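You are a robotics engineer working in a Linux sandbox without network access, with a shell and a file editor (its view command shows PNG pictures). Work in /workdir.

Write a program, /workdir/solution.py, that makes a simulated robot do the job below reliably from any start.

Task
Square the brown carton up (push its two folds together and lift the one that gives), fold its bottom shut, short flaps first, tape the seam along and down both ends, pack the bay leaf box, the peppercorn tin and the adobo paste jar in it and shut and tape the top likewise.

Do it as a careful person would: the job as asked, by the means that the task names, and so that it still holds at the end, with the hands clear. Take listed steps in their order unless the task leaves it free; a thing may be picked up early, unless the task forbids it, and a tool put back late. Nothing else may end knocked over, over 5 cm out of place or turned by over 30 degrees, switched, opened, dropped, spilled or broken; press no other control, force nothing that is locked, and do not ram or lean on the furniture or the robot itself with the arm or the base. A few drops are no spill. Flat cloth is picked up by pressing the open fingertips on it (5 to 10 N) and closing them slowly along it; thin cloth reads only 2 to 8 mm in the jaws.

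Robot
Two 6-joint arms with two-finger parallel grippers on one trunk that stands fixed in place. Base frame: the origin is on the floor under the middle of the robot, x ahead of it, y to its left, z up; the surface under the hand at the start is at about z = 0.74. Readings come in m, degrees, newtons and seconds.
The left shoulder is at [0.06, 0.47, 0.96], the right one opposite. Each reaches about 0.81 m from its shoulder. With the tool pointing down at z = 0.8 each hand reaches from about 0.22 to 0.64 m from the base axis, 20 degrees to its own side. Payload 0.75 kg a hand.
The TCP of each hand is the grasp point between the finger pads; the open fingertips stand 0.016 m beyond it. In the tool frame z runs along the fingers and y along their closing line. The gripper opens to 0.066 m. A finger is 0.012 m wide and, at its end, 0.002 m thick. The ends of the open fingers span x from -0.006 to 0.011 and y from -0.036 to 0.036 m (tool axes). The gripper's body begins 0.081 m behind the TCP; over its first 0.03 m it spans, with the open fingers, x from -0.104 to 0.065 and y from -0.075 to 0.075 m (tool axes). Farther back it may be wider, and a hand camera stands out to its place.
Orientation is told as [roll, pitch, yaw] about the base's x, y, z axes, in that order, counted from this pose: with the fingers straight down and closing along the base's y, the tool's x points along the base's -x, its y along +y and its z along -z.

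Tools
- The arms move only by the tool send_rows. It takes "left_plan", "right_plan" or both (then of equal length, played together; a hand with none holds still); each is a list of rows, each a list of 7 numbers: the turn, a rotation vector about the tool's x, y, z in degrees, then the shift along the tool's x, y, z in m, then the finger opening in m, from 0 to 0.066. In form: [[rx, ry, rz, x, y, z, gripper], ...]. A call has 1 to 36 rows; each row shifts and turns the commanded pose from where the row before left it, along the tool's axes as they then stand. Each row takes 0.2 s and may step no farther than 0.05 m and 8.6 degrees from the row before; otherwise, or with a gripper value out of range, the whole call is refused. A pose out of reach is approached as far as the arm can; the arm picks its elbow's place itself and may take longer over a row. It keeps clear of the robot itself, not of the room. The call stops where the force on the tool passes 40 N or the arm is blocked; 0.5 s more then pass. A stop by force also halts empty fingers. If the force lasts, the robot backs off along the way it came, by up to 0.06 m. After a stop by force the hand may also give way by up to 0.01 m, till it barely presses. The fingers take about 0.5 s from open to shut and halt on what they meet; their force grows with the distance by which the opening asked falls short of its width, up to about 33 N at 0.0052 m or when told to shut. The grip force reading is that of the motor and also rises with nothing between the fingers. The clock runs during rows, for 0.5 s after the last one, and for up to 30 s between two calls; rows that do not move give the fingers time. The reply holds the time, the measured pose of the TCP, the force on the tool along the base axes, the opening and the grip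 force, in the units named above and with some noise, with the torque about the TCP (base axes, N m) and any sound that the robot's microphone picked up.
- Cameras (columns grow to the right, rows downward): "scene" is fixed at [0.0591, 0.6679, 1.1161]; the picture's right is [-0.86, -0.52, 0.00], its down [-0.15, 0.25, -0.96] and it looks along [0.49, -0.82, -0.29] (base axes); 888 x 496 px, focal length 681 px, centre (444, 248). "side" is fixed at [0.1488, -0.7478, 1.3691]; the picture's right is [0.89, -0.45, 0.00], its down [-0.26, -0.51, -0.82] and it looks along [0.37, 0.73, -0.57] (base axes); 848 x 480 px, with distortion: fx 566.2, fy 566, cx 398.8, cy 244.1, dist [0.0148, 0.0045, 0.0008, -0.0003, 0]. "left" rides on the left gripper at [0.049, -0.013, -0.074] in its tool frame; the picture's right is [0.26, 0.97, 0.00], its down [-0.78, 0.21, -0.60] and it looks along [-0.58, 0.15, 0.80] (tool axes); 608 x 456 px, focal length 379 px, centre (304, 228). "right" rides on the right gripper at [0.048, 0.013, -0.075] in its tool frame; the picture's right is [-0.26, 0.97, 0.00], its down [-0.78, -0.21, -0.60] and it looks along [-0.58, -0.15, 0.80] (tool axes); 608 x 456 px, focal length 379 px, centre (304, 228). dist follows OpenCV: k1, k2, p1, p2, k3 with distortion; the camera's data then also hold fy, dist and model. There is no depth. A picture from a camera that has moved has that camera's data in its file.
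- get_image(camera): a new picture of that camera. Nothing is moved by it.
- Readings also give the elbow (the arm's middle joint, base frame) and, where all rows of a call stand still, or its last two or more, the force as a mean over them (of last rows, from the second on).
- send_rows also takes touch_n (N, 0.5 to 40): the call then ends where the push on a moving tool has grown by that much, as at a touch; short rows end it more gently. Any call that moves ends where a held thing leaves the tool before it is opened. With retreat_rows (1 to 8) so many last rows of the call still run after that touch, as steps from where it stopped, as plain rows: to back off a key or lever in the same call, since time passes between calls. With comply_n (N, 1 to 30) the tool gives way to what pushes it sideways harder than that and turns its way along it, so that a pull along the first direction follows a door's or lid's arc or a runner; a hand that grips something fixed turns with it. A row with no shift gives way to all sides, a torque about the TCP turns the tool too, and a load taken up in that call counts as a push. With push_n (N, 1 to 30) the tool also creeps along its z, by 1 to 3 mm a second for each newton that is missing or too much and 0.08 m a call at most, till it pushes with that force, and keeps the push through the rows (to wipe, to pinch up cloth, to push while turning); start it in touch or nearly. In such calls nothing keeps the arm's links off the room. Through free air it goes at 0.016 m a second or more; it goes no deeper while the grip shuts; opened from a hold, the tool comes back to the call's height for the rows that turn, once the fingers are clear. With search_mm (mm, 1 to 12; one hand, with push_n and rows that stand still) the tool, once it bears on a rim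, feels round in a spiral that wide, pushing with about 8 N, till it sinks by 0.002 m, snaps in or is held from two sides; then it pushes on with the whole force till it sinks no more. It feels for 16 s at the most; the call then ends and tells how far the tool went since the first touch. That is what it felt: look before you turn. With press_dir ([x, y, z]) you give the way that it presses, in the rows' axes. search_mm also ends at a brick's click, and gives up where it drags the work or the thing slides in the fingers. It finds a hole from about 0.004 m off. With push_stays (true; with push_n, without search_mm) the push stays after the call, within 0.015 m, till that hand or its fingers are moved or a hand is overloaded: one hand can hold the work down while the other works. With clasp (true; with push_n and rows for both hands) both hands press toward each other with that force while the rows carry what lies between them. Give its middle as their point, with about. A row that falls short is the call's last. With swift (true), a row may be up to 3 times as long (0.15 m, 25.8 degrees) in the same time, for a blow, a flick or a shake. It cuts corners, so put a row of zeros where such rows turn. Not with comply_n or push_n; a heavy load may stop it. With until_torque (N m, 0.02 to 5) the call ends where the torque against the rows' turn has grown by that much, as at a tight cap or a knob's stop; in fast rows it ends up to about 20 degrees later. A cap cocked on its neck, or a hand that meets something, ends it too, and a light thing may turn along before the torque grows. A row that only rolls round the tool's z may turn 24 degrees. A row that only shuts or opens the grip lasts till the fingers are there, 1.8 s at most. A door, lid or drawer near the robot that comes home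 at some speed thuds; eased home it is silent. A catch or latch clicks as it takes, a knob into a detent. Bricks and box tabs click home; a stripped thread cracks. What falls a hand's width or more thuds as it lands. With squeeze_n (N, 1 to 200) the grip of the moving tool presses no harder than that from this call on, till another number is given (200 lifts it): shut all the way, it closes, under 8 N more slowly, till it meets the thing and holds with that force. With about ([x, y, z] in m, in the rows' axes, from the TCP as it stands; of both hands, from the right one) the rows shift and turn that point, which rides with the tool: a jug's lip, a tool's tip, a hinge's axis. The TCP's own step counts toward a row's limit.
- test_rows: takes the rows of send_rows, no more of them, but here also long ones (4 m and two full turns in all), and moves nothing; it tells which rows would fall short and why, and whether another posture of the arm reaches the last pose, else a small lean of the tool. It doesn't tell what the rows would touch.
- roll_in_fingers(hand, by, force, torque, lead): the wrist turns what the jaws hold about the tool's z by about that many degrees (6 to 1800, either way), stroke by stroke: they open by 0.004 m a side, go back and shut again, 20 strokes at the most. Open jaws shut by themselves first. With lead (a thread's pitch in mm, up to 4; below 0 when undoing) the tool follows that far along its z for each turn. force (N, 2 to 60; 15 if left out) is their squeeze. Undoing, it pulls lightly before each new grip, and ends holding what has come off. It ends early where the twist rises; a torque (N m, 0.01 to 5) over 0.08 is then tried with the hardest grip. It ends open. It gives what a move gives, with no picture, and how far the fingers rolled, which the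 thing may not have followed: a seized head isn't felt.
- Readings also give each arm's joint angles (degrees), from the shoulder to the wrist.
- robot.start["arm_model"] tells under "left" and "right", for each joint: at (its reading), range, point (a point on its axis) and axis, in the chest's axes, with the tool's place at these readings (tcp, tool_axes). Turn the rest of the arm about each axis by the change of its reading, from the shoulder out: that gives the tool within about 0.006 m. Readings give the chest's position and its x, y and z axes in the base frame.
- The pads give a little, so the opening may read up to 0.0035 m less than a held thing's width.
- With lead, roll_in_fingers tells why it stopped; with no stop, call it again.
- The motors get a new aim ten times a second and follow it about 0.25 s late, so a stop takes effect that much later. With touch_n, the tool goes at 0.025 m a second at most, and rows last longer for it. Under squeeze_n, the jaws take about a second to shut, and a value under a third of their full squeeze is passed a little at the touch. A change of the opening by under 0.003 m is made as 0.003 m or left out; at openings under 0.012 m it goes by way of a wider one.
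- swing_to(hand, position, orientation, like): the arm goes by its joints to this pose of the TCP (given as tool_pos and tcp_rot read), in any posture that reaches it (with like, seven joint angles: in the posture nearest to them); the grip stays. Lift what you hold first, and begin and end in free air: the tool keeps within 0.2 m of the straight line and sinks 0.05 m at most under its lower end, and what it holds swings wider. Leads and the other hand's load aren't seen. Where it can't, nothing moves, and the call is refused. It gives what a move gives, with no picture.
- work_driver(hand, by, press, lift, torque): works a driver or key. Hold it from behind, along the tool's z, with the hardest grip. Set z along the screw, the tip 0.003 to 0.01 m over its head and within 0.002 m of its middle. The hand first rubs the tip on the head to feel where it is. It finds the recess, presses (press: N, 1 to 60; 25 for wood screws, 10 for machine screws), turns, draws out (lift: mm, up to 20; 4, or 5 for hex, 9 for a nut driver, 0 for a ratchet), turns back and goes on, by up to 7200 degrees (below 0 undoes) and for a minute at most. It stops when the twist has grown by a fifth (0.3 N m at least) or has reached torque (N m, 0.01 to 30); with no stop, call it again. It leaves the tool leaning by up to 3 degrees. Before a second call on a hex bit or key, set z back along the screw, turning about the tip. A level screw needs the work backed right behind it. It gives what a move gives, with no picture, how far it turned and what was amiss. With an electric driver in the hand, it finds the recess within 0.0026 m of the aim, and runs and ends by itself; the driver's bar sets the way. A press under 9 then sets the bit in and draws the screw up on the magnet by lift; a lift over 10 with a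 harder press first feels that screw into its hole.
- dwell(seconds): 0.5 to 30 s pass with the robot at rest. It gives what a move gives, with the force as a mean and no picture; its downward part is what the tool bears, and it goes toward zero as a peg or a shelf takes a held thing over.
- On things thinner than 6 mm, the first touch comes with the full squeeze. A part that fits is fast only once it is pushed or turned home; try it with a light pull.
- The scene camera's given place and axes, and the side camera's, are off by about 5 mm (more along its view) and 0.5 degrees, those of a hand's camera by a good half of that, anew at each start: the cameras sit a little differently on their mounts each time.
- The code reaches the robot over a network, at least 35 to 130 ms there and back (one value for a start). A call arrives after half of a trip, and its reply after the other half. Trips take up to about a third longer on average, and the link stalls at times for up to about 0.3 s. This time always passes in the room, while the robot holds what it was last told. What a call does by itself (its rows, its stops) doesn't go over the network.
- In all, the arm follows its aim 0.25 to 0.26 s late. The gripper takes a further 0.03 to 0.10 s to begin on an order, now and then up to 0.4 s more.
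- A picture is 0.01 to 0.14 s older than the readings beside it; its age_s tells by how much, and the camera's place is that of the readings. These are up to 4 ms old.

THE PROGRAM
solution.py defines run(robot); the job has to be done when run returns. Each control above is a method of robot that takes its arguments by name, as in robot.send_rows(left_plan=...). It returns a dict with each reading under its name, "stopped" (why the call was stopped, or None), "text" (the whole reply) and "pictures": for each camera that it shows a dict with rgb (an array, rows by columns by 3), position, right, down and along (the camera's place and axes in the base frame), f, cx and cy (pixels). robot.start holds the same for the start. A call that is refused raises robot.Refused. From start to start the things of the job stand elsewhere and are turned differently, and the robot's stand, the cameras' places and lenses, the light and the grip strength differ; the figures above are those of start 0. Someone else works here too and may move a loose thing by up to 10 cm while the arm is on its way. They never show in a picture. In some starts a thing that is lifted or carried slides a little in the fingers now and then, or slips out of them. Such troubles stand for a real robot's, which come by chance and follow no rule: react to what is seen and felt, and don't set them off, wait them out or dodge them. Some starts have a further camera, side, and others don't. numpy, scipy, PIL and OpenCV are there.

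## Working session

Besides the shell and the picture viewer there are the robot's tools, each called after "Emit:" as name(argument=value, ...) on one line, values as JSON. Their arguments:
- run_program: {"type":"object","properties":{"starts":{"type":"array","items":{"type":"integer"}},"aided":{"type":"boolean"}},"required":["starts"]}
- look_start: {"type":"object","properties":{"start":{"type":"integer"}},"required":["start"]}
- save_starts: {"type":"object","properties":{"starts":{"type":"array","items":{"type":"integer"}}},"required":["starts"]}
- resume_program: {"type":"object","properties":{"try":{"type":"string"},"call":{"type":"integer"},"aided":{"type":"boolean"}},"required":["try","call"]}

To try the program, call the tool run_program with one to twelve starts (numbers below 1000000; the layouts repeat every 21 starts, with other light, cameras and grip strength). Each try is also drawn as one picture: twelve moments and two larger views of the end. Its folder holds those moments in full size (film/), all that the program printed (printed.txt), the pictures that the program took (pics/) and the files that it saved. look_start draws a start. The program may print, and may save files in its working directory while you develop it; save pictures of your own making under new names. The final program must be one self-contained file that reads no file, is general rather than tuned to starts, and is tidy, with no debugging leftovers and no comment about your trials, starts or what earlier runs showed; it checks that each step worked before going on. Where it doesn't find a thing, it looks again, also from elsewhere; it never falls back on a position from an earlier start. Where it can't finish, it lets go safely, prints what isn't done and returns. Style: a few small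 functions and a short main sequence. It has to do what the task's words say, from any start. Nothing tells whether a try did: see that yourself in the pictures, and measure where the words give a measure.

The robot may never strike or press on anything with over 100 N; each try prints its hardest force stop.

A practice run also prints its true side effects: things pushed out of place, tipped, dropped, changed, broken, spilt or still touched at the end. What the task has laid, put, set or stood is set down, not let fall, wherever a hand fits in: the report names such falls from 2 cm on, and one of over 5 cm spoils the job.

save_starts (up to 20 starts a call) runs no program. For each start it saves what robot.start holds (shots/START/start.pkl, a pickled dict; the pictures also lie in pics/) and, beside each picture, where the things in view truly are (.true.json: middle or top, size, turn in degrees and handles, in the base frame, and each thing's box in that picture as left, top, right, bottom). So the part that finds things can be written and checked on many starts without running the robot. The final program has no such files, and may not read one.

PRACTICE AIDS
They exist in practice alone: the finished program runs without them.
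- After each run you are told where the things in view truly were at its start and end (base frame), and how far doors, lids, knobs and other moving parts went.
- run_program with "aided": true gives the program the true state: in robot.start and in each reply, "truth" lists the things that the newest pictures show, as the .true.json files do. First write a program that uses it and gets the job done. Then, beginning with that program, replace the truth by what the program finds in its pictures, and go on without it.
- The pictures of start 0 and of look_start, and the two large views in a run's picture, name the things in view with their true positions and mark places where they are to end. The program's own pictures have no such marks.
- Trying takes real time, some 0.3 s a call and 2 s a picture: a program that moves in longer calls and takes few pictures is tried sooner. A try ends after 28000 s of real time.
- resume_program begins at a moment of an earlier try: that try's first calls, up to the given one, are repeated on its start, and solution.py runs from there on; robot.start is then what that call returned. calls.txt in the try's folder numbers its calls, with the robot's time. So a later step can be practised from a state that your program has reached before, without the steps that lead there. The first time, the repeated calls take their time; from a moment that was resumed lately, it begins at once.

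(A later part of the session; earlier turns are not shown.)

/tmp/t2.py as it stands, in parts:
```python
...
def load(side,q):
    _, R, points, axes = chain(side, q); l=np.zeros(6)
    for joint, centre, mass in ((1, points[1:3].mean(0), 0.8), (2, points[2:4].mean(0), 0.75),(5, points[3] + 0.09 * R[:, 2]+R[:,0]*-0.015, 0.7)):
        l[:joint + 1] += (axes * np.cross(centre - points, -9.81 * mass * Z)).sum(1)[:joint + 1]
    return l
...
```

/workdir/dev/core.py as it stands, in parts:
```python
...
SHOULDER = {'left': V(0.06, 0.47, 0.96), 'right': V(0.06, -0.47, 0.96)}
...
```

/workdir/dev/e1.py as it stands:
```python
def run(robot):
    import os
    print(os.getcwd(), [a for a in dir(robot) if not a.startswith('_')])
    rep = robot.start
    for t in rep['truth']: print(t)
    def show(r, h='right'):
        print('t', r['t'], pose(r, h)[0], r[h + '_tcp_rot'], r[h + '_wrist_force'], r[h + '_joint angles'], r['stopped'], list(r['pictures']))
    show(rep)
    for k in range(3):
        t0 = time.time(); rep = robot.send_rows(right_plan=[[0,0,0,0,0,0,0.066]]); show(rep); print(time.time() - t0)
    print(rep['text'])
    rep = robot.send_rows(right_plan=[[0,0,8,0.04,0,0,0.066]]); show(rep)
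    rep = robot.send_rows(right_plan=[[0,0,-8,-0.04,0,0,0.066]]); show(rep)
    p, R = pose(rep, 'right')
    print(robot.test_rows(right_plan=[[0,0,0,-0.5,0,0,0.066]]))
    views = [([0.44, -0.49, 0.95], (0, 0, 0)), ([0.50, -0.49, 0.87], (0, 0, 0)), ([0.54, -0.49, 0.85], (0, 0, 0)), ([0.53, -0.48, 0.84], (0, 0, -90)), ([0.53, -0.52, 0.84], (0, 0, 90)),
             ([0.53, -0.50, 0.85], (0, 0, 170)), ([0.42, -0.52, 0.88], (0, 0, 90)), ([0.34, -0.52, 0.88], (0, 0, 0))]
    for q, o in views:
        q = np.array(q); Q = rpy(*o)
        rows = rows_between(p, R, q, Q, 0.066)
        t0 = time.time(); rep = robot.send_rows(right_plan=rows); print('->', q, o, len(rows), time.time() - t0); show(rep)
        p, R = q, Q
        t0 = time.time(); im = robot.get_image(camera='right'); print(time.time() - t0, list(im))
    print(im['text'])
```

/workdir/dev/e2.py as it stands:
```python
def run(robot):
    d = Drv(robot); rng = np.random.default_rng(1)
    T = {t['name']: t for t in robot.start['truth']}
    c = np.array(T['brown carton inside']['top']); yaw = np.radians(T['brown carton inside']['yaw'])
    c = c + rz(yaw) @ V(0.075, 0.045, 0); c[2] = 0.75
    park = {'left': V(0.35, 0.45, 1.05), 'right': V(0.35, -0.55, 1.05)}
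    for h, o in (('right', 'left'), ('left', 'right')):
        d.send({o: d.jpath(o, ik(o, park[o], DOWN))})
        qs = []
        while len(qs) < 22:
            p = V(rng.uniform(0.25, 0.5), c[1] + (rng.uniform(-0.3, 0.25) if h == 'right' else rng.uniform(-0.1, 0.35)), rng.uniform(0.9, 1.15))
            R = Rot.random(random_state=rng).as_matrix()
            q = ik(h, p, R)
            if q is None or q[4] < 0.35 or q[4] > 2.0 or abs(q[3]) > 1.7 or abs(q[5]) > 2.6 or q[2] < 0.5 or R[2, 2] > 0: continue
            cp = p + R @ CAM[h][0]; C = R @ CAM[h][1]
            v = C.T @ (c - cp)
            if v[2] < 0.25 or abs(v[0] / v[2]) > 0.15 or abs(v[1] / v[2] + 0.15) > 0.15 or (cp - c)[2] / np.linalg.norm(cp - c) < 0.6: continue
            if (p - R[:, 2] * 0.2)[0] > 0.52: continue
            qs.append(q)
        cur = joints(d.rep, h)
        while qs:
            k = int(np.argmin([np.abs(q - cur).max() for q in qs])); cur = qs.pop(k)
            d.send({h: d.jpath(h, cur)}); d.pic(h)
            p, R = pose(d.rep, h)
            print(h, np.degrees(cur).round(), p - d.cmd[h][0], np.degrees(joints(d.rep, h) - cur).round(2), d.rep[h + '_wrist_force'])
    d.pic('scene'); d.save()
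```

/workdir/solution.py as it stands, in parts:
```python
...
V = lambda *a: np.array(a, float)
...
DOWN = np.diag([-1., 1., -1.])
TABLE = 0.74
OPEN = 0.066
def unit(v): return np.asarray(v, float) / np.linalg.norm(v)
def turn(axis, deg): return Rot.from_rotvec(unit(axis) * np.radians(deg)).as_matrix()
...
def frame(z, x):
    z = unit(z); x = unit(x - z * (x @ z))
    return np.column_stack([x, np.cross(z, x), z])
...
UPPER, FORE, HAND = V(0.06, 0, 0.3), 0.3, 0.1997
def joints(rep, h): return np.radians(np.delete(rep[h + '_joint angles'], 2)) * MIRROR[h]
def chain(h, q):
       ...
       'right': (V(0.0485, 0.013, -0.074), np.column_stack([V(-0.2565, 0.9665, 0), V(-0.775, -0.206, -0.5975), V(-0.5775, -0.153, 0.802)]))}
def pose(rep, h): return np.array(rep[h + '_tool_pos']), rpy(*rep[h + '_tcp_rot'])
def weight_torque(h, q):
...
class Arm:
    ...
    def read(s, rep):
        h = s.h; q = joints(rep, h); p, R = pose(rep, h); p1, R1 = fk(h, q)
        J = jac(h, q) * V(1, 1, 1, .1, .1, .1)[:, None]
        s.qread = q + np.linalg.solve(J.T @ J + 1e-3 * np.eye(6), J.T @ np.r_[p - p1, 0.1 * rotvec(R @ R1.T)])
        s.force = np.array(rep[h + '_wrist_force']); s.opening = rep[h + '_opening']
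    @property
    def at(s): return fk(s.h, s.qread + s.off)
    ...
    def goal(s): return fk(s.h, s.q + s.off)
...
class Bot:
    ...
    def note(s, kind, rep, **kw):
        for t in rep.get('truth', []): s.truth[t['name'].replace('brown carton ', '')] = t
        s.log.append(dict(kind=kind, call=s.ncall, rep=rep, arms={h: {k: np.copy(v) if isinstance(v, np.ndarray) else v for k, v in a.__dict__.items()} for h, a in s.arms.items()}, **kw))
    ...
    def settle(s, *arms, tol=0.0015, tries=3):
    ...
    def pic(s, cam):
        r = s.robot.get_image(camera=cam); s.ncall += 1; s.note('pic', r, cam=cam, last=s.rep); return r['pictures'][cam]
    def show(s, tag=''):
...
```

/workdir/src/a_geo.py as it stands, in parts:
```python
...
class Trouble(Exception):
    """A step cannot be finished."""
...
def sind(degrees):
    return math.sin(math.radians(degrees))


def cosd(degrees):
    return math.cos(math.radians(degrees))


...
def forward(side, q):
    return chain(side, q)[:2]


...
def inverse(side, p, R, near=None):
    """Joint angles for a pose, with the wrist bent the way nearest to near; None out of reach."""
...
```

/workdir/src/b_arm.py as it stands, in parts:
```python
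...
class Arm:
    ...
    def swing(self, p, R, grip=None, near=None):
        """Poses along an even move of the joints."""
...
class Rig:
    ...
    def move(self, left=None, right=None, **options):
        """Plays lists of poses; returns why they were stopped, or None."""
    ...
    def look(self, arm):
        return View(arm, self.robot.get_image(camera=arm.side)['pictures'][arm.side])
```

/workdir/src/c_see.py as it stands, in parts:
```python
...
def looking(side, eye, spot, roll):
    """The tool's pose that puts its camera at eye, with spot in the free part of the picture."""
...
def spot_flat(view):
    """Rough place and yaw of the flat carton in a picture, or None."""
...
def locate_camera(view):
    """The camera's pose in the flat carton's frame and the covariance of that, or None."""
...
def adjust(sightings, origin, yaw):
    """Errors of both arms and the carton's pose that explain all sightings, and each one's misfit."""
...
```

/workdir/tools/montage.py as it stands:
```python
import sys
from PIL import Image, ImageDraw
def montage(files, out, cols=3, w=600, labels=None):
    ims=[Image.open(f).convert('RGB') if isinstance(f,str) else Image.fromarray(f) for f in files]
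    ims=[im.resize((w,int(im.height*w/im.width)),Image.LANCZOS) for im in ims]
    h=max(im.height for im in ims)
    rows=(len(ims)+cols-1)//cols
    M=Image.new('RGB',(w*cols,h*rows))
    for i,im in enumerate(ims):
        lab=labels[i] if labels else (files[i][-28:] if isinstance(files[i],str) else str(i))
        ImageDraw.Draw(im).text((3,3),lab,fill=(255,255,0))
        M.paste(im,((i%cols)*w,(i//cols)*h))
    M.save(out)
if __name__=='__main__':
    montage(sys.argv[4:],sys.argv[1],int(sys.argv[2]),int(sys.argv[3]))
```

View /workdir/view/a.png

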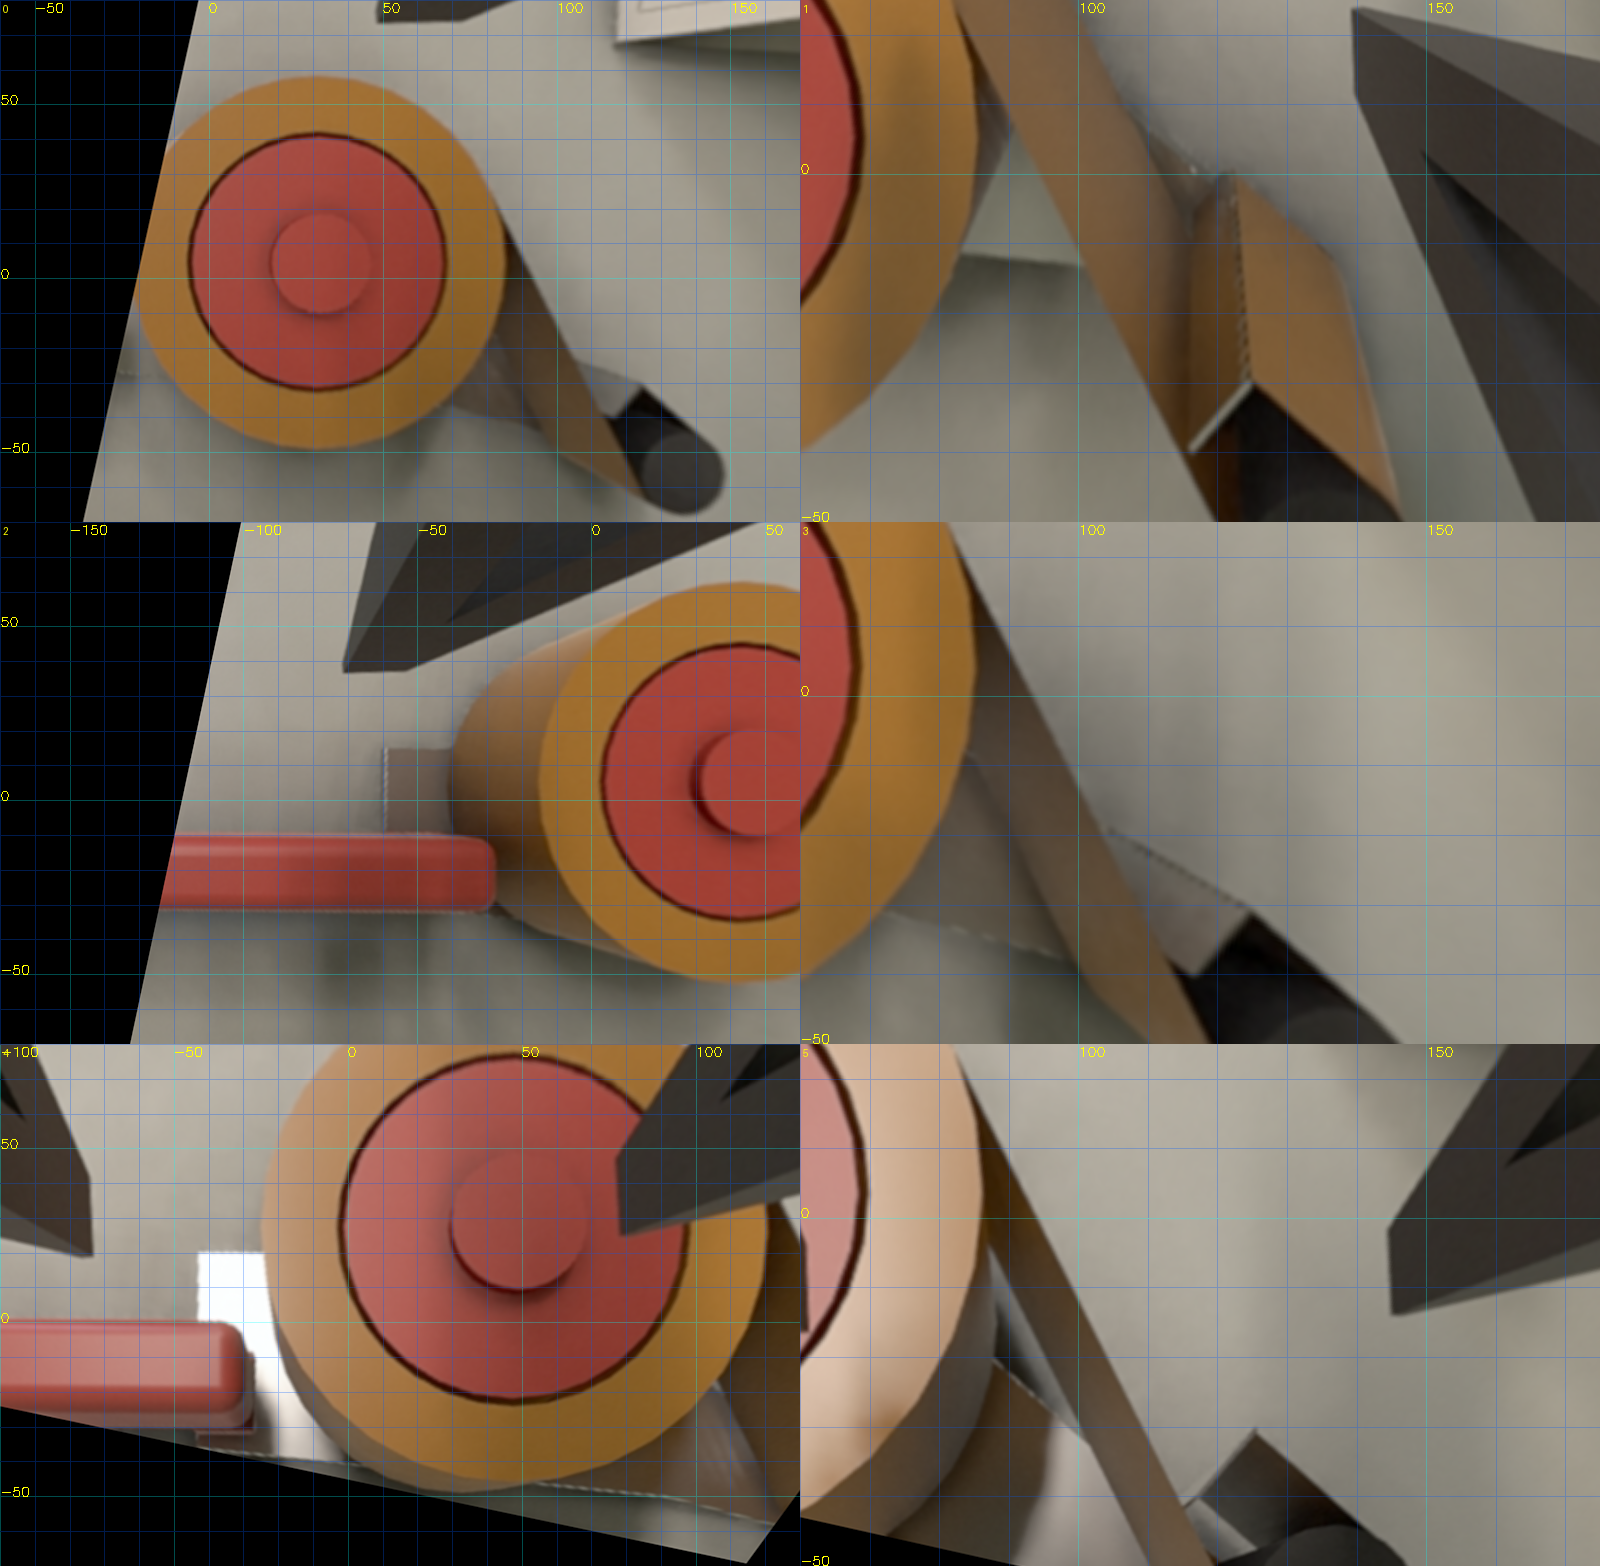

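```bash
cd /workdir; cat > src/d_survey.py <<'E'
PARKED = {'left': V(0.33, 0.42, 1.08), 'right': V(0.33, -0.56, 1.08)}
CALIBRATION_VIEWS = {
    'right': [((0.40, -0.06, 1.05), 160), ((0.24, -0.19, 1.07), 40), ((0.26, -0.03, 1.05), -70),
              ((0.30, -0.54, 1.03), -40), ((0.34, -0.52, 1.02), -140)],
    'left': [((0.22, 0.06, 1.08), 50), ((0.45, 0.07, 1.02), 60), ((0.27, 0.02, 1.04), -70),
             ((0.36, -0.07, 1.05), 180), ((0.48, 0.22, 1.03), -100)]}
EASY_WRIST = V(0, 0, 1.5, 0, 1.5, 0)


def park(arm):
    return arm.swing(PARKED[arm.side], DOWN, OPEN, EASY_WRIST)


def view_from(rig, arm, eye, spot, roll=0):
    rig.move(**{arm.side: arm.swing(*looking(arm.side, V(*eye), spot, roll), OPEN, EASY_WRIST)})
    return rig.look(arm)


def calibrate(rig):
    """Finds the flat carton, and from several views of it the errors of both arms."""
    rig.move(left=park(rig.left))
    for spot in (V(0.42, -0.24, TABLE), V(0.42, -0.05, TABLE), V(0.42, -0.42, TABLE)):
        rough = spot_flat(view_from(rig, rig.right, (0.3, spot[1], 1.17), spot, 90))
        if rough:
            break
    else:
        raise Trouble('the flat carton was not found')
    middle = rough[0] + 0.07 * turn(Z, rough[1]) @ X
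    sightings = []
    for arm in (rig.right, rig.left):
        for eye, roll in CALIBRATION_VIEWS[arm.side]:
            view = view_from(rig, arm, eye, middle, roll)
            sightings.append((view, locate_camera(view)))
        rig.move(**{arm.side: park(arm)})
    errors, origin, yaw, misfits = adjust([s for s in sightings if s[1]], *rough)
    for arm in (rig.left, rig.right):
        arm.errors = errors[arm.side]
    return origin, yaw, misfits


E
cat > dev/harness.py <<'E'
import os, pickle, time, traceback
np.set_printoptions(precision=4, suppress=True, linewidth=170)
START = int(os.getcwd().split('start')[-1].split('_')[0])
LOG = open('log.txt', 'w')
def say(*a):
    print(*a, file=LOG, flush=True)
class Spy:
    def __init__(s, robot, first=0):
        s.robot = robot; s.start = robot.start; s.Refused = robot.Refused; s.n = first; s.log = []; s.truth = {}; s.rig = None; s.rep = robot.start; s.note('start', {}, robot.start)
    def note(s, name, kw, rep):
        for t in rep.get('truth', []): s.truth[t['name'].replace('brown carton ', '')] = dict(t, call=s.n)
        if 'left_tool_pos' in rep: s.rep = rep
        arms = {a.side: pickle.loads(pickle.dumps(a.__dict__)) for a in (s.rig.left, s.rig.right)} if s.rig else None
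        s.log.append(dict(call=s.n, name=name, kw={k: v for k, v in kw.items() if 'plan' not in k}, arms=arms,
                          rep={k: ({c: {a: b for a, b in p.items() if a != 'rgb'} for c, p in v.items()} if k == 'pictures' else v) for k, v in rep.items()}))
        if name not in ('start', 'get_image'):
            for line in rep['text'].split('\n'):
                if line.strip() and not line.startswith(('t:', 'left_', 'right_', 'chest', 'left joints', 'right joints', 'truth')): say('    call', s.n, line[:230])
    def __getattr__(s, name):
        def call(**kw):
            rep = getattr(s.robot, name)(**kw); s.n += 1; s.note(name, kw, rep); return rep
        return call
def pics(*cams):
    for c in cams:
        if c != 'side' or 'side' in SIDE: SPY.get_image(camera=c)
    say('    pics', SPY.n, cams)
def show(tag='', gun=False):
    T = SPY.truth; g = lambda n: T.get(n, {}).get('now'); c = T.get('brown carton', {}); r = SPY.rig
    f = lambda v: '/'.join('-' if x is None else f'{x:.0f}' for x in v)
    out = [f"[{SPY.n}] {tag} t={SPY.rep['t']:.0f}"] + [f"{a.side[0]}:e{f((a.at[0] - a.goal[0]) * 1000)} F{f(a.force)} o{a.opening * 1000:.0f}" for a in (r.left, r.right)]
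    out += ['wall', g('left wall'), 'bot', f([g(n + ' bottom flap') for n in ('left', 'right', 'front', 'back')]), 'top', f([g(n + ' top flap') for n in ('left', 'right', 'front', 'back')]), c.get('centre'), c.get('yaw'), c.get('tilt')]
    if gun and 'red tape gun' in T:
        t = T['red tape gun']; p, R = r.right.at
        a, b = R.T @ (V(*t['centre']) - p), R.T @ (V(*t['handles'][0]) - p) if 'handles' in t else V(0, 0, 0)
        out += ['| gun', t['centre'], t['yaw'], t['tilt'], 'in hand', f(a * 1000), f(b * 1000), 'old' if t['call'] != SPY.n else '', 'M', SPY.rep['right_moment']]
    say(*out)
def checkpoint(name, **state):
    r = SPY.rig
    r.move(left=[(*r.left.goal, r.left.grip)]) if SPY.log[-1]['name'] == 'get_image' else None
    pickle.dump(dict(call=SPY.n, arms={a.side: a.__dict__ for a in (r.left, r.right)}, truth=SPY.truth, side=SIDE, state=state), open(f'ck_{name}.pkl', 'wb'))
    say('CHECKPOINT', name, SPY.n)
def run(robot):
    global SPY, SIDE
    ck = pickle.load(open(f'/workdir/runs/{RESUME[0]}/ck_{RESUME[1]}.pkl', 'rb')) if RESUME else None
    SPY = Spy(robot, ck['call'] if ck else 0); rig = SPY.rig = Rig(SPY); SIDE = ck['side'] if ck else list(robot.start['pictures'])
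    if ck:
        SPY.truth = {**ck['truth'], **SPY.truth}
        for a in (rig.left, rig.right): a.__dict__.update(ck['arms'][a.side])
    try: main(rig, rig.left, rig.right, **(ck['state'] if ck else {}))
    except Exception: say(traceback.format_exc()); print(traceback.format_exc()[-300:])
    finally: pickle.dump(SPY.log, open('log.pkl', 'wb'))
RESUME = None
E
cat > dev/e4.py <<'E'
ROLLER = V(0.136, -0.056, 0); BLADE = V(0.125, -0.030, 0)
def main(rig, L, R):
    o, yaw, m = calibrate(rig); B = turn(Z, yaw)
    say('calib', o, yaw, m.round(1), *[np.degrees(a.errors[:6]).round(1) for a in (L, R)], SPY.truth.get('brown carton'))
    rig.move(left=L.swing(*looking('left', V(0.36, 0.2, 1.15), V(0.46, 0.15, TABLE), 90), OPEN, EASY_WRIST), right=R.swing(*looking('right', V(0.38, -0.55, 1.15), V(0.43, -0.55, TABLE), 0), OPEN, EASY_WRIST))
    pics('left', 'right')
    for k in ('red tape gun', 'leaflet', 'pink tray'): say(SPY.truth.get(k))
    checkpoint('cal', o=o, yaw=yaw)
    if START in SQ: square(rig, L, R, o, B, *SQ[START])
    else: gun(rig, L, R, o, B, *GUN[START])
SQ = {0: ('edge', 22, 22, 0.04), 1: ('edge', 22, 5, 0.04), 2: ('edge', 5, 5, 0.04), 3: ('edge', 35, 22, 0.025), 4: ('edge', 22, 22, 0.055), 5: ('edge', 22, 22, 0.015), 7: ('inner', 22, 20, 0.04)}
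def square(rig, L, R, o, B, kind, tl, tr, over):
    u, v = B[:, 0], B[:, 1]; W = lambda a, b, z: o + B @ V(a, b, z)
    RL = frame(u * sind(tl) - Z * cosd(tl), -u); RR = frame(-u * sind(tr) - Z * cosd(tr), u); tl_, tr_ = V(-0.002, 0, 0.016), V(-0.002, 0, 0.016); g = 0
    if kind == 'inner': RR = frame(-u * sind(tr) - Z * cosd(tr), -v); s = np.sign(RR[:, 1] @ u); tr_ = V(0.0025, s * 0.033, 0.016); g = OPEN
    l = lambda a, z: (W(a, 0, z) - RL @ tl_, RL, 0); r = lambda a, z: (W(a, 0, z) - RR @ tr_, RR, g)
    rig.move(left=L.swing(*l(-0.122, 0.07), EASY_WRIST), right=R.swing(*r(0.272, 0.09), EASY_WRIST)); show('above')
    rig.move(left=L.line(l(-0.122, 0.02), step=0.02), right=R.line(r(0.272, 0.025), step=0.02)); rig.settle(L, R); show('settled')
    rig.move(left=L.line(l(-0.122, 0.0), step=0.007), right=R.line(r(0.272, 0.002), step=0.007)); pics('side', 'scene'); show('down')
    for d in np.arange(0, over + 0.001, over / 4):
        if rig.move(left=L.line(l(-0.11 + d, 0), step=0.005), right=R.line(r(0.26 - d, 0.002), step=0.005)): break
        show(f'in {d:.3f}')
    pics('side')
    for th in (4, 7, 11, 16, 22, 30, 40, 50, 60, 70, 80, 90, 97):
        wall = SPY.truth['left wall']['now']; d = over if wall < 8 else 0.008
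        if th > 22 and wall < 8: break
        if rig.move(left=L.line(l(-0.11 + d, 0), step=0.008), right=R.line(r(0.11 + 0.15 * cosd(th) - d, 0.15 * sind(th) * (1 - th / 900) - 0.003), step=0.008)): break
        show(f'arc {th}')
        if th in (16, 60): pics('side')
    pics('side', 'scene')
    rig.move(left=L.line((L.at[0] - u * 0.01,), (L.at[0] - u * 0.03 + Z * 0.1,), step=0.015), right=R.line((R.at[0] + u * 0.04,), (R.at[0] + u * 0.06 + Z * 0.05,), step=0.015)); show('released')
    SPY.dwell(seconds=3); pics('side', 'scene'); show('later')
    checkpoint('sq', o=o, B=B)
GUN = {6: (-0.048, 0, 1, -125, 0.004, True), 8: (-0.048, 0, 1, -105, 0.008, False), 9: (-0.05, 40, 1, -125, 0.006, True), 10: (-0.07, 60, 1, -115, 0.006, True), 11: (-0.048, 0, -1, -110, 0.012, True)}
def gun(rig, L, R, o, B, gx, lean, flip, phi, press, hold):
    t = SPY.truth['red tape gun']; c = SPY.truth['brown carton']; W = lambda a, b, z: o + B @ V(a, b, z)
    G = turn(Z, t['yaw']); g0 = V(*t['handles'][0]) + (W(0.26, 0, 0) - V(*c['centre'][:2], TABLE) - turn(Z, c['yaw']) @ V(0.26, 0, 0)) - G @ V(-0.093, -0.02, 0)
    Rg = frame(X * sind(lean) - Z * cosd(lean), -X * flip); pg = V(gx, -0.02, 0)
    hand = lambda p, Q, pt=V(0, 0, 0): (p + Q @ (pg - pt), Q @ Rg)
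    rig.move(left=park(L), right=R.swing(*hand(g0 + Z * 0.08, G), 0.045, EASY_WRIST)); rig.move(right=R.line(hand(g0 + Z * 0.04, G))); rig.settle(R); show('over', 1)
    rig.move(right=R.line(hand(g0, G), step=0.012)); rig.settle(R, within=0.002); pics('right'); show('at', 1)
    rig.move(right=R.line((None, None, 0), (None,), (None,), (None,))); show('shut', 1); say(SPY.rep['right_gripper_force'])
    rig.move(right=R.line(hand(g0 + Z * 0.12, G), step=0.012)); pics('side', 'scene', 'right'); show('lifted', 1); SPY.dwell(seconds=2); show('dwelt', 1)
    s = -B[:, 1] if lean < 30 else unit(-B[:, 1] + 0.9 * B[:, 0])
    def Q(phi): x = s * cosd(phi) + Z * sind(phi); return frame(np.cross(Z, s), x)
    a = W(0.17, 0, 0.0125 + 0.012) - s * 0.07
    RL = frame(B[:, 0] * 0.6 - Z, -B[:, 0])
    rig.move(left=L.swing(W(-0.03, 0, 0.06), RL, OPEN, EASY_WRIST) if hold else L.swing(*looking('left', W(-0.02, 0, 0.16), W(0.17, 0, 0.04), 0), OPEN, EASY_WRIST),
             right=R.line(hand(g0 + Z * 0.2, G), hand(a + Z * 0.06, Q(phi), ROLLER)))
    rig.settle(R); pics('side', 'scene', 'left', 'right'); show('upright', 1)
    if hold: rig.move(left=L.line((W(-0.03, 0, 0.012),), step=0.012))
    checkpoint('up', o=o, B=B)
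    for z in (0.02, 0.01, 0.004, 0, -press):
        rig.move(right=R.line(hand(a + Z * z, Q(phi), ROLLER), step=0.008)); show(f'press {z}', 1)
    pics('side', 'left')
    for d in (0.02, 0.05, 0.09, 0.13):
        rig.move(right=R.line(hand(a + s * d - Z * press, Q(phi), ROLLER), step=0.008)); show(f'drag {d}', 1)
    pics('side', 'scene', 'left')
    checkpoint('dragged', o=o, B=B)
    e = a + s * 0.13
    if START in (6, 9):
        rig.move(right=R.line(hand(e + Z * 0.04 + s * 0.02, Q(phi), ROLLER), step=0.008)); show('raised', 1); pics('side', 'left'); e = e + Z * 0.04 + s * 0.02
    for f in (-90, -70, -55, -42, -30, -20):
        if f < phi: continue
        lift = max(0, -(Q(f) @ (BLADE - ROLLER))[2] - 0.012)
        rig.move(right=R.line(hand(e + Z * (lift - press), Q(f), ROLLER), step=0.012)); show(f'tilt {f}', 1)
        if f in (-55, -30): pics('side', 'left')
    rig.move(right=R.line(hand(e + Z * 0.06 + s * 0.03, Q(f), ROLLER), step=0.01)); show('away', 1); pics('side', 'scene', 'left', 'right')
E
cat > mk.sh <<'E'
#!/bin/sh
cd /workdir; cat src/[a-x]_*.py dev/harness.py dev/$1.py > solution.py; python3 -c "import ast;ast.parse(open('solution.py').read())"
E
chmod +x mk.sh; ./mk.sh e4
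cat > tools/dry.py <<'E'
# kinematic dry run of solution.py with a fake robot: catches errors and unreachable poses
import sys,os,pickle,json,glob,types
import numpy as np
start=int(sys.argv[1]); os.makedirs(f'/tmp/dry_start{start}',exist_ok=True); os.chdir(f'/tmp/dry_start{start}')
G={}; exec(compile(open('/workdir/solution.py').read(),'solution.py','exec'),G); globals().update({k:v for k,v in G.items() if k[0]!='_'})
T={}
for f in glob.glob(f'/workdir/shots/{start%21}/pics/*.true.json'):
    for t in json.load(open(f))['things']: T[t['name']]=t
try: T.update(json.load(open(f'/workdir/layouts/{start%21}.json')))
except Exception: pass
i=T['brown carton inside']; c=V(*i['top'][:2],TABLE)+turn(Z,i['yaw'])@V(0,0.0447,0)
T.setdefault('brown carton',dict(name='brown carton',centre=list(c),yaw=i['yaw']))
g=c+turn(Z,i['yaw'])@V(.26,0,0)-Y*.14; T.setdefault('red tape gun',dict(name='red tape gun',centre=[g[0],g[1],.769],yaw=0,tilt=0,handles=[[g[0]-.093,g[1]-.02,.769]]))
T['brown carton left wall']['now']=50
class Fake:
    Refused=Exception
    def __init__(s): s.start=pickle.load(open(f'/workdir/shots/{start%21}/start.pkl','rb')); s.start['truth']=list(T.values()); s.t=0
    def rep(s):
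        r=dict(s.start,stopped=None,text='',t=s.t,pictures={})
        for a in (G['SPY'].rig.left,G['SPY'].rig.right):
            p,R=forward(a.side,a.target); h=a.side
            r[h+'_tool_pos']=p; r[h+'_tcp_rot']=Rotation.from_matrix(R@DOWN).as_euler('xyz',degrees=True); r[h+'_joint angles']=np.insert(np.degrees(a.target*JOINT_SIGNS[h]),2,0); r[h+'_opening']=a.grip
        return r
    def send_rows(s,**kw): s.t+=0.5+0.2*len(kw.get('left_plan') or kw['right_plan']); return s.rep()
    def dwell(s,seconds): return s.rep()
    def get_image(s,camera): return dict(pictures={camera:s.start['pictures'][camera]},text='',stopped=None)
def cal(rig):
    rig.move(left=park(rig.left)); view_from(rig, rig.right, (0.3, -.24, 1.17), V(.42,-.24,TABLE), 90)
    for arm in (rig.right, rig.left):
        for eye, roll in CALIBRATION_VIEWS[arm.side]: view_from(rig, arm, eye, c+0.07*turn(Z,i['yaw'])@X, roll)
        rig.move(**{arm.side: park(arm)})
    return c,i['yaw'],np.zeros(1)
G['calibrate']=cal
G['run'](Fake()); print(start,open('log.txt').read().strip().split('\n')[-1][:150], G['SPY'].rep['t'])
E
for s in 0 1 2 3 4 5 6 7 8 9 10 11; do OMP_NUM_THREADS=1 python3 tools/dry.py $s; done
```

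```text
^^^^^^^^^^^^^^^^^^^
  File "solution.py", line 182, in row
    q = self.solve(p, R) - self.errors[:6]
        ~~~~~~~~~~^^^^^^
  File "solution.py", line 177, in solve
    raise Trouble(f'the {self.side} hand cannot reach {np.round(p, 3)}')
Trouble: the left hand cannot reach [ 0.494 -0.01   0.791]

0 Trouble: the left hand cannot reach [ 0.494 -0.01   0.791] 62.900000000000006
 q1 = self.target + self.errors[:6], self.solve(p, R, near)
                                            ~~~~~~~~~~^^^^^^^^^^^^
  File "solution.py", line 177, in solve
    raise Trouble(f'the {self.side} hand cannot reach {np.round(p, 3)}')
Trouble: the left hand cannot reach [ 0.494 -0.078  0.824]

1 Trouble: the left hand cannot reach [ 0.494 -0.078  0.824] 58.40000000000001
 q1 = self.target + self.errors[:6], self.solve(p, R, near)
                                            ~~~~~~~~~~^^^^^^^^^^^^
  File "solution.py", line 177, in solve
    raise Trouble(f'the {self.side} hand cannot reach {np.round(p, 3)}')
Trouble: the left hand cannot reach [ 0.492 -0.012  0.826]

2 Trouble: the left hand cannot reach [ 0.492 -0.012  0.826] 57.6
 q1 = self.target + self.errors[:6], self.solve(p, R, near)
                                            ~~~~~~~~~~^^^^^^^^^^^^
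  File "solution.py", line 177, in solve
    raise Trouble(f'the {self.side} hand cannot reach {np.round(p, 3)}')
Trouble: the left hand cannot reach [ 0.415 -0.146  0.822]

3 Trouble: the left hand cannot reach [ 0.415 -0.146  0.822] 57.99999999999999
 q1 = self.target + self.errors[:6], self.solve(p, R, near)
                                            ~~~~~~~~~~^^^^^^^^^^^^
  File "solution.py", line 177, in solve
    raise Trouble(f'the {self.side} hand cannot reach {np.round(p, 3)}')
Trouble: the left hand cannot reach [ 0.541 -0.034  0.824]

4 Trouble: the left hand cannot reach [ 0.541 -0.034  0.824] 58.4
5 CHECKPOINT sq 62 86.30000000000001
6     pics 78 ('side', 'scene', 'left', 'right') 96.10000000000001
 q1 = self.target + self.errors[:6], self.solve(p, R, near)
                                            ~~~~~~~~~~^^^^^^^^^^^^
  File "solution.py", line 177, in solve
    raise Trouble(f'the {self.side} hand cannot reach {np.round(p, 3)}')
Trouble: the left hand cannot reach [ 0.562 -0.087  0.824]

7 Trouble: the left hand cannot reach [ 0.562 -0.087  0.824] 58.00000000000001
 q1 = self.target + self.errors[:6], self.solve(p, R, near)
                                            ~~~~~~~~~~^^^^^^^^^^^^
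  File "solution.py", line 177, in solve
    raise Trouble(f'the {self.side} hand cannot reach {np.round(p, 3)}')
Trouble: the left hand cannot reach [ 0.453 -0.2    0.853]

8 Trouble: the left hand cannot reach [ 0.453 -0.2    0.853] 67.10000000000001
 q1 = self.target + self.errors[:6], self.solve(p, R, near)
                                            ~~~~~~~~~~^^^^^^^^^^^^
  File "solution.py", line 177, in solve
    raise Trouble(f'the {self.side} hand cannot reach {np.round(p, 3)}')
Trouble: the left hand cannot reach [ 0.446 -0.218  0.8  ]

9 Trouble: the left hand cannot reach [ 0.446 -0.218  0.8  ] 68.7
^^^^^^^^^^^^^^^^^^
  File "solution.py", line 182, in row
    q = self.solve(p, R) - self.errors[:6]
        ~~~~~~~~~~^^^^^^
  File "solution.py", line 177, in solve
    raise Trouble(f'the {self.side} hand cannot reach {np.round(p, 3)}')
Trouble: the right hand cannot reach [ 0.377 -0.371  0.988]

10 Trouble: the right hand cannot reach [ 0.377 -0.371  0.988] 67.10000000000001
 q1 = self.target + self.errors[:6], self.solve(p, R, near)
                                            ~~~~~~~~~~^^^^^^^^^^^^
  File "solution.py", line 177, in solve
    raise Trouble(f'the {self.side} hand cannot reach {np.round(p, 3)}')
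Trouble: the left hand cannot reach [ 0.484 -0.176  0.8  ]

11 Trouble: the left hand cannot reach [ 0.484 -0.176  0.8  ] 70.7solution.py:515: UserWarning: Gimbal lock detected. Setting third angle to zero since it is not possible to uniquely determine all angles.
  rep = getattr(s.robot, name)(**kw); s.n += 1; s.note(name, kw, rep); return rep
```

```bash
cd /workdir; python3 - <<'E'
s=open('dev/e4.py').read()
s=s.replace("    else: gun(rig","    elif START in GUN: gun(rig")
s=s.replace("SQ = {0: ('edge', 22, 22, 0.04), 1: ('edge', 22, 5, 0.04), 2: ('edge', 5, 5, 0.04), 3: ('edge', 35, 22, 0.025), 4: ('edge', 22, 22, 0.055), 5: ('edge', 22, 22, 0.015), 7: ('inner', 22, 20, 0.04)}",
"SQ = {5: ('edge', 25, 22, 0.04), 10: ('edge', 25, 5, 0.04), 31: ('edge', 8, 5, 0.04), 16: ('edge', 35, 22, 0.025), 18: ('edge', 35, 22, 0.055), 26: ('edge', 25, 22, 0.015), 6: ('inner', 25, 20, 0.04)}")
s=s.replace("GUN = {6: (-0.048, 0, 1, -125, 0.004, True), 8: (-0.048, 0, 1, -105, 0.008, False), 9: (-0.05, 40, 1, -125, 0.006, True), 10: (-0.07, 60, 1, -115, 0.006, True), 11: (-0.048, 0, -1, -110, 0.012, True)}",
"GUN = {27: (-0.048, 0, 1, -125, 0.004, True), 8: (-0.048, 0, 1, -105, 0.008, False), 20: (-0.05, 40, 1, -125, 0.006, True), 52: (-0.07, 55, 1, -100, 0.006, True), 48: (-0.048, 0, 1, -110, 0.012, True)}")
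s=s.replace("START in (6, 9)","START in (27, 20)")
s=s.replace("RL = frame(B[:, 0] * 0.6 - Z, -B[:, 0])","RL = frame(unit(W(-0.03, 0, 0.22) - SHOULDER['left']) * 1.3 - Z, B[:, 0])")
s=s.replace("W(-0.02, 0, 0.16), W(0.17, 0, 0.04), 0)","W(-0.1, -0.05, 0.22), W(0.17, 0, 0.04), 90)")
s=s.replace("unit(-B[:, 1] + 0.9 * B[:, 0])","unit(-B[:, 1] + 0.5 * B[:, 0])")
open('dev/e4.py','w').write(s)
E
./mk.sh e4; for s in 5 10 31 16 18 26 6 27 8 20 52 48; do OMP_NUM_THREADS=1 python3 tools/dry.py $s 2>&1 | tail -1; done
```

```text
5 CHECKPOINT sq 62 87.70000000000002
10 CHECKPOINT sq 62 87.30000000000001
31 CHECKPOINT sq 62 87.30000000000001
16 CHECKPOINT sq 62 86.89999999999999
18 CHECKPOINT sq 62 89.49999999999996
26 CHECKPOINT sq 62 86.30000000000001
6 CHECKPOINT sq 62 87.90000000000002
27     pics 78 ('side', 'scene', 'left', 'right') 96.10000000000001
8 Trouble: the right hand cannot reach [ 0.57  -0.315  0.794] 90.20000000000002
20 Trouble: the right hand cannot reach [ 0.491 -0.471  0.975] 69.5
52 Trouble: the right hand cannot reach [ 0.4   -0.353  0.993] 66.70000000000002
48 Trouble: the right hand cannot reach [ 0.545 -0.247  0.8  ] 90.80000000000001
```

```bash
cd /workdir; cat > /tmp/t.py <<'E'
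exec(open('/workdir/tools/lib.py').read())
import src_dummy if False else None
E
cat > /tmp/t.py <<'E'
exec(open('/workdir/tools/lib.py').read())
ROLLER = V(0.136, -0.056, 0)
for lean,flip in ((0,1),(0,-1),(25,1),(45,1),(45,-1)):
  Rg = frame(X * sind(lean) - Z * cosd(lean), -X * flip); pg = V(-0.048, -0.02, 0)
  for head in (180,-150,-120,-90,150,90):
    s=turn(Z,head)@X; c=V(0.42,-0.15,0.74); out=[]
    for d,z,phi in ((-.122,.05,-75),(-.122,.11,-85),(0,.113,-125),(.122,.11,-160),(.122,.05,-165),(.122,.05,-130)):
        Q=frame(np.cross(Z,s),s*cosd(phi)+Z*sind(phi)); p=c+s*d+Z*z+Q@(pg-ROLLER); R=Q@Rg
        JOINT_MIN[3:]=-9;JOINT_MAX[3:]=9
        q=inverse('right',p,R); out.append('--' if q is None else '/'.join(f'{x:.0f}' for x in np.degrees(q[2:])))
    print(lean,flip,head,*[f'{o:18}' for o in out])
E
python3 /tmp/t.py
```

```text
0 1 180 47/94/79/87        60/94/78/77        129/107/75/5       164/147/85/-67     160/149/106/-85    155/128/81/-28    
0 1 -150 --                 --                 105/81/101/16      150/62/97/-56      148/61/89/-77      137/70/99/-16     
0 1 -120 --                 --                 72/70/128/24       111/32/123/-51     109/28/115/-62     101/44/124/-11    
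0 1 -90 --                 --                 --                 56/9/156/-61       52/6/150/-70       51/29/157/-13     
0 1 150 98/117/65/55       103/115/60/51      137/159/52/-22     134/-151/68/-82    131/-151/79/-81    140/-166/67/-46   
0 1 90 153/-143/76/5      147/-131/63/-23    100/-104/72/-86    --                 --                 58/-97/75/-105    
0 -1 180 47/94/79/-93       60/94/78/-103      129/107/75/-175    164/147/85/113     160/149/106/95     155/128/81/152    
0 -1 -150 --                 --                 105/81/101/-164    150/62/97/124      148/61/89/103      137/70/99/164     
0 -1 -120 --                 --                 72/70/128/-156     111/32/123/129     109/28/115/118     101/44/124/169    
0 -1 -90 --                 --                 --                 56/9/156/119       52/6/150/110       51/29/157/167     
0 -1 150 98/117/65/-125     103/115/60/-129    137/159/52/158     134/-151/68/98     131/-151/79/99     140/-166/67/134   
0 -1 90 153/-143/76/-175   147/-131/63/157    100/-104/72/94     --                 --                 58/-97/75/75      
25 1 180 --                 45/65/78/99        131/98/42/22       165/-153/66/-80    162/-151/95/-70    157/154/39/-27    
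25 1 -150 --                 --                 113/73/79/23       165/74/86/-55      163/76/80/-91      147/74/78/-6      
25 1 -120 --                 --                 84/59/108/21       122/42/110/-48     121/39/102/-62     112/45/105/-9     
25 1 -90 --                 --                 37/57/140/26       64/32/142/-43      62/28/137/-53      62/31/136/-12     
25 1 150 88/80/54/87        93/75/48/88        130/-148/17/-65    121/-109/66/-107   119/-112/73/-100   131/-120/44/-79   
25 1 90 149/-139/30/-12    138/-90/32/-67     81/-73/77/-111     --                 --                 --                
45 1 180 --                 --                 126/52/19/73       155/-111/64/-102   153/-115/78/-81    150/-123/15/-97   
45 1 -150 --                 --                 117/62/59/36       --                 --                 152/74/56/9       
45 1 -120 --                 --                 94/52/91/22        132/50/99/-48      132/49/92/-65      122/47/89/-7      
45 1 -90 --                 --                 58/44/120/14       76/41/127/-40      75/38/123/-49      76/32/117/-14     
45 1 150 72/49/62/115       77/42/57/119       118/-60/29/-149    105/-84/75/-124    103/-88/79/-117    117/-77/47/-117   
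45 1 90 139/-25/9/-131     125/-34/35/-125    59/-54/91/-128     --                 --                 --                
45 -1 180 --                 --                 126/52/19/-107     155/-111/64/78     153/-115/78/99     150/-123/15/83    
45 -1 -150 --                 --                 117/62/59/-144     --                 --                 152/74/56/-171    
45 -1 -120 --                 --                 94/52/91/-158      132/50/99/132      132/49/92/115      122/47/89/173     
45 -1 -90 --                 --                 58/44/120/-166     76/41/127/140      75/38/123/131      76/32/117/166     
45 -1 150 72/49/62/-65       77/42/57/-61       118/-60/29/31      105/-84/75/56      103/-88/79/63      117/-77/47/63     
45 -1 90 139/-25/9/49       125/-34/35/55      59/-54/91/52       --                 --                 --                
```

```bash
cd /workdir; python3 - <<'E'
s=open('dev/e4.py').read()
s=s.replace("s = -B[:, 1] if lean < 30 else unit(-B[:, 1] + 0.5 * B[:, 0])","s = turn(Z, 185 if lean < 30 else 205) @ X")
s=s.replace("a = W(0.17, 0, 0.0125 + 0.012) - s * 0.07","a = W(0.17, -0.03, 0.0125 + 0.012) - s * 0.07")
s=s.replace("right=R.line(hand(g0 + Z * 0.2, G), hand(a + Z * 0.06, Q(phi), ROLLER)))","right=R.swing(*hand(a + Z * 0.1, Q(phi), ROLLER)))\n    rig.move(right=R.line(hand(a + Z * 0.06, Q(phi), ROLLER)))")
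s=s.replace("    s = turn(Z, 185","    rig.move(right=R.line(hand(g0 + Z * 0.2, G)))\n    s = turn(Z, 185")
s=s.replace("        lift = max(0,","        if inverse('right', *hand(e + Z * 0.06, Q(f), ROLLER)) is None or inverse('right', *hand(e, Q(f), ROLLER)) is None: break\n        last = f\n        lift = max(0,")
s=s.replace("s * 0.03, Q(f)","s * 0.03, Q(last)")
open('dev/e4.py','w').write(s)
E
./mk.sh e4; for s in 27 8 20 52 48; do OMP_NUM_THREADS=1 python3 tools/dry.py $s 2>&1 | tail -1; grep tilt /tmp/dry_start$s/log.txt | tail -1 | cut -c1-30; done
```

```text
27     pics 80 ('side', 'scene', 'left', 'right') 98.10000000000001
[75] tilt -20 t=96 l:e-0/0/0 F
8     pics 77 ('side', 'scene', 'left', 'right') 95.20000000000002
[72] tilt -20 t=93 l:e0/-0/-0 
20 Trouble: the right hand cannot reach [ 0.414 -0.318  0.932] 89.9
{'name': 'leaflet', 'centre': 
52     pics 70 ('side', 'scene', 'left', 'right') 95.10000000000002
[65] tilt -70 t=93 l:e0/-0/0 F
48     pics 77 ('side', 'scene', 'left', 'right') 95.8
[72] tilt -20 t=94 l:e-0/0/0 F
```

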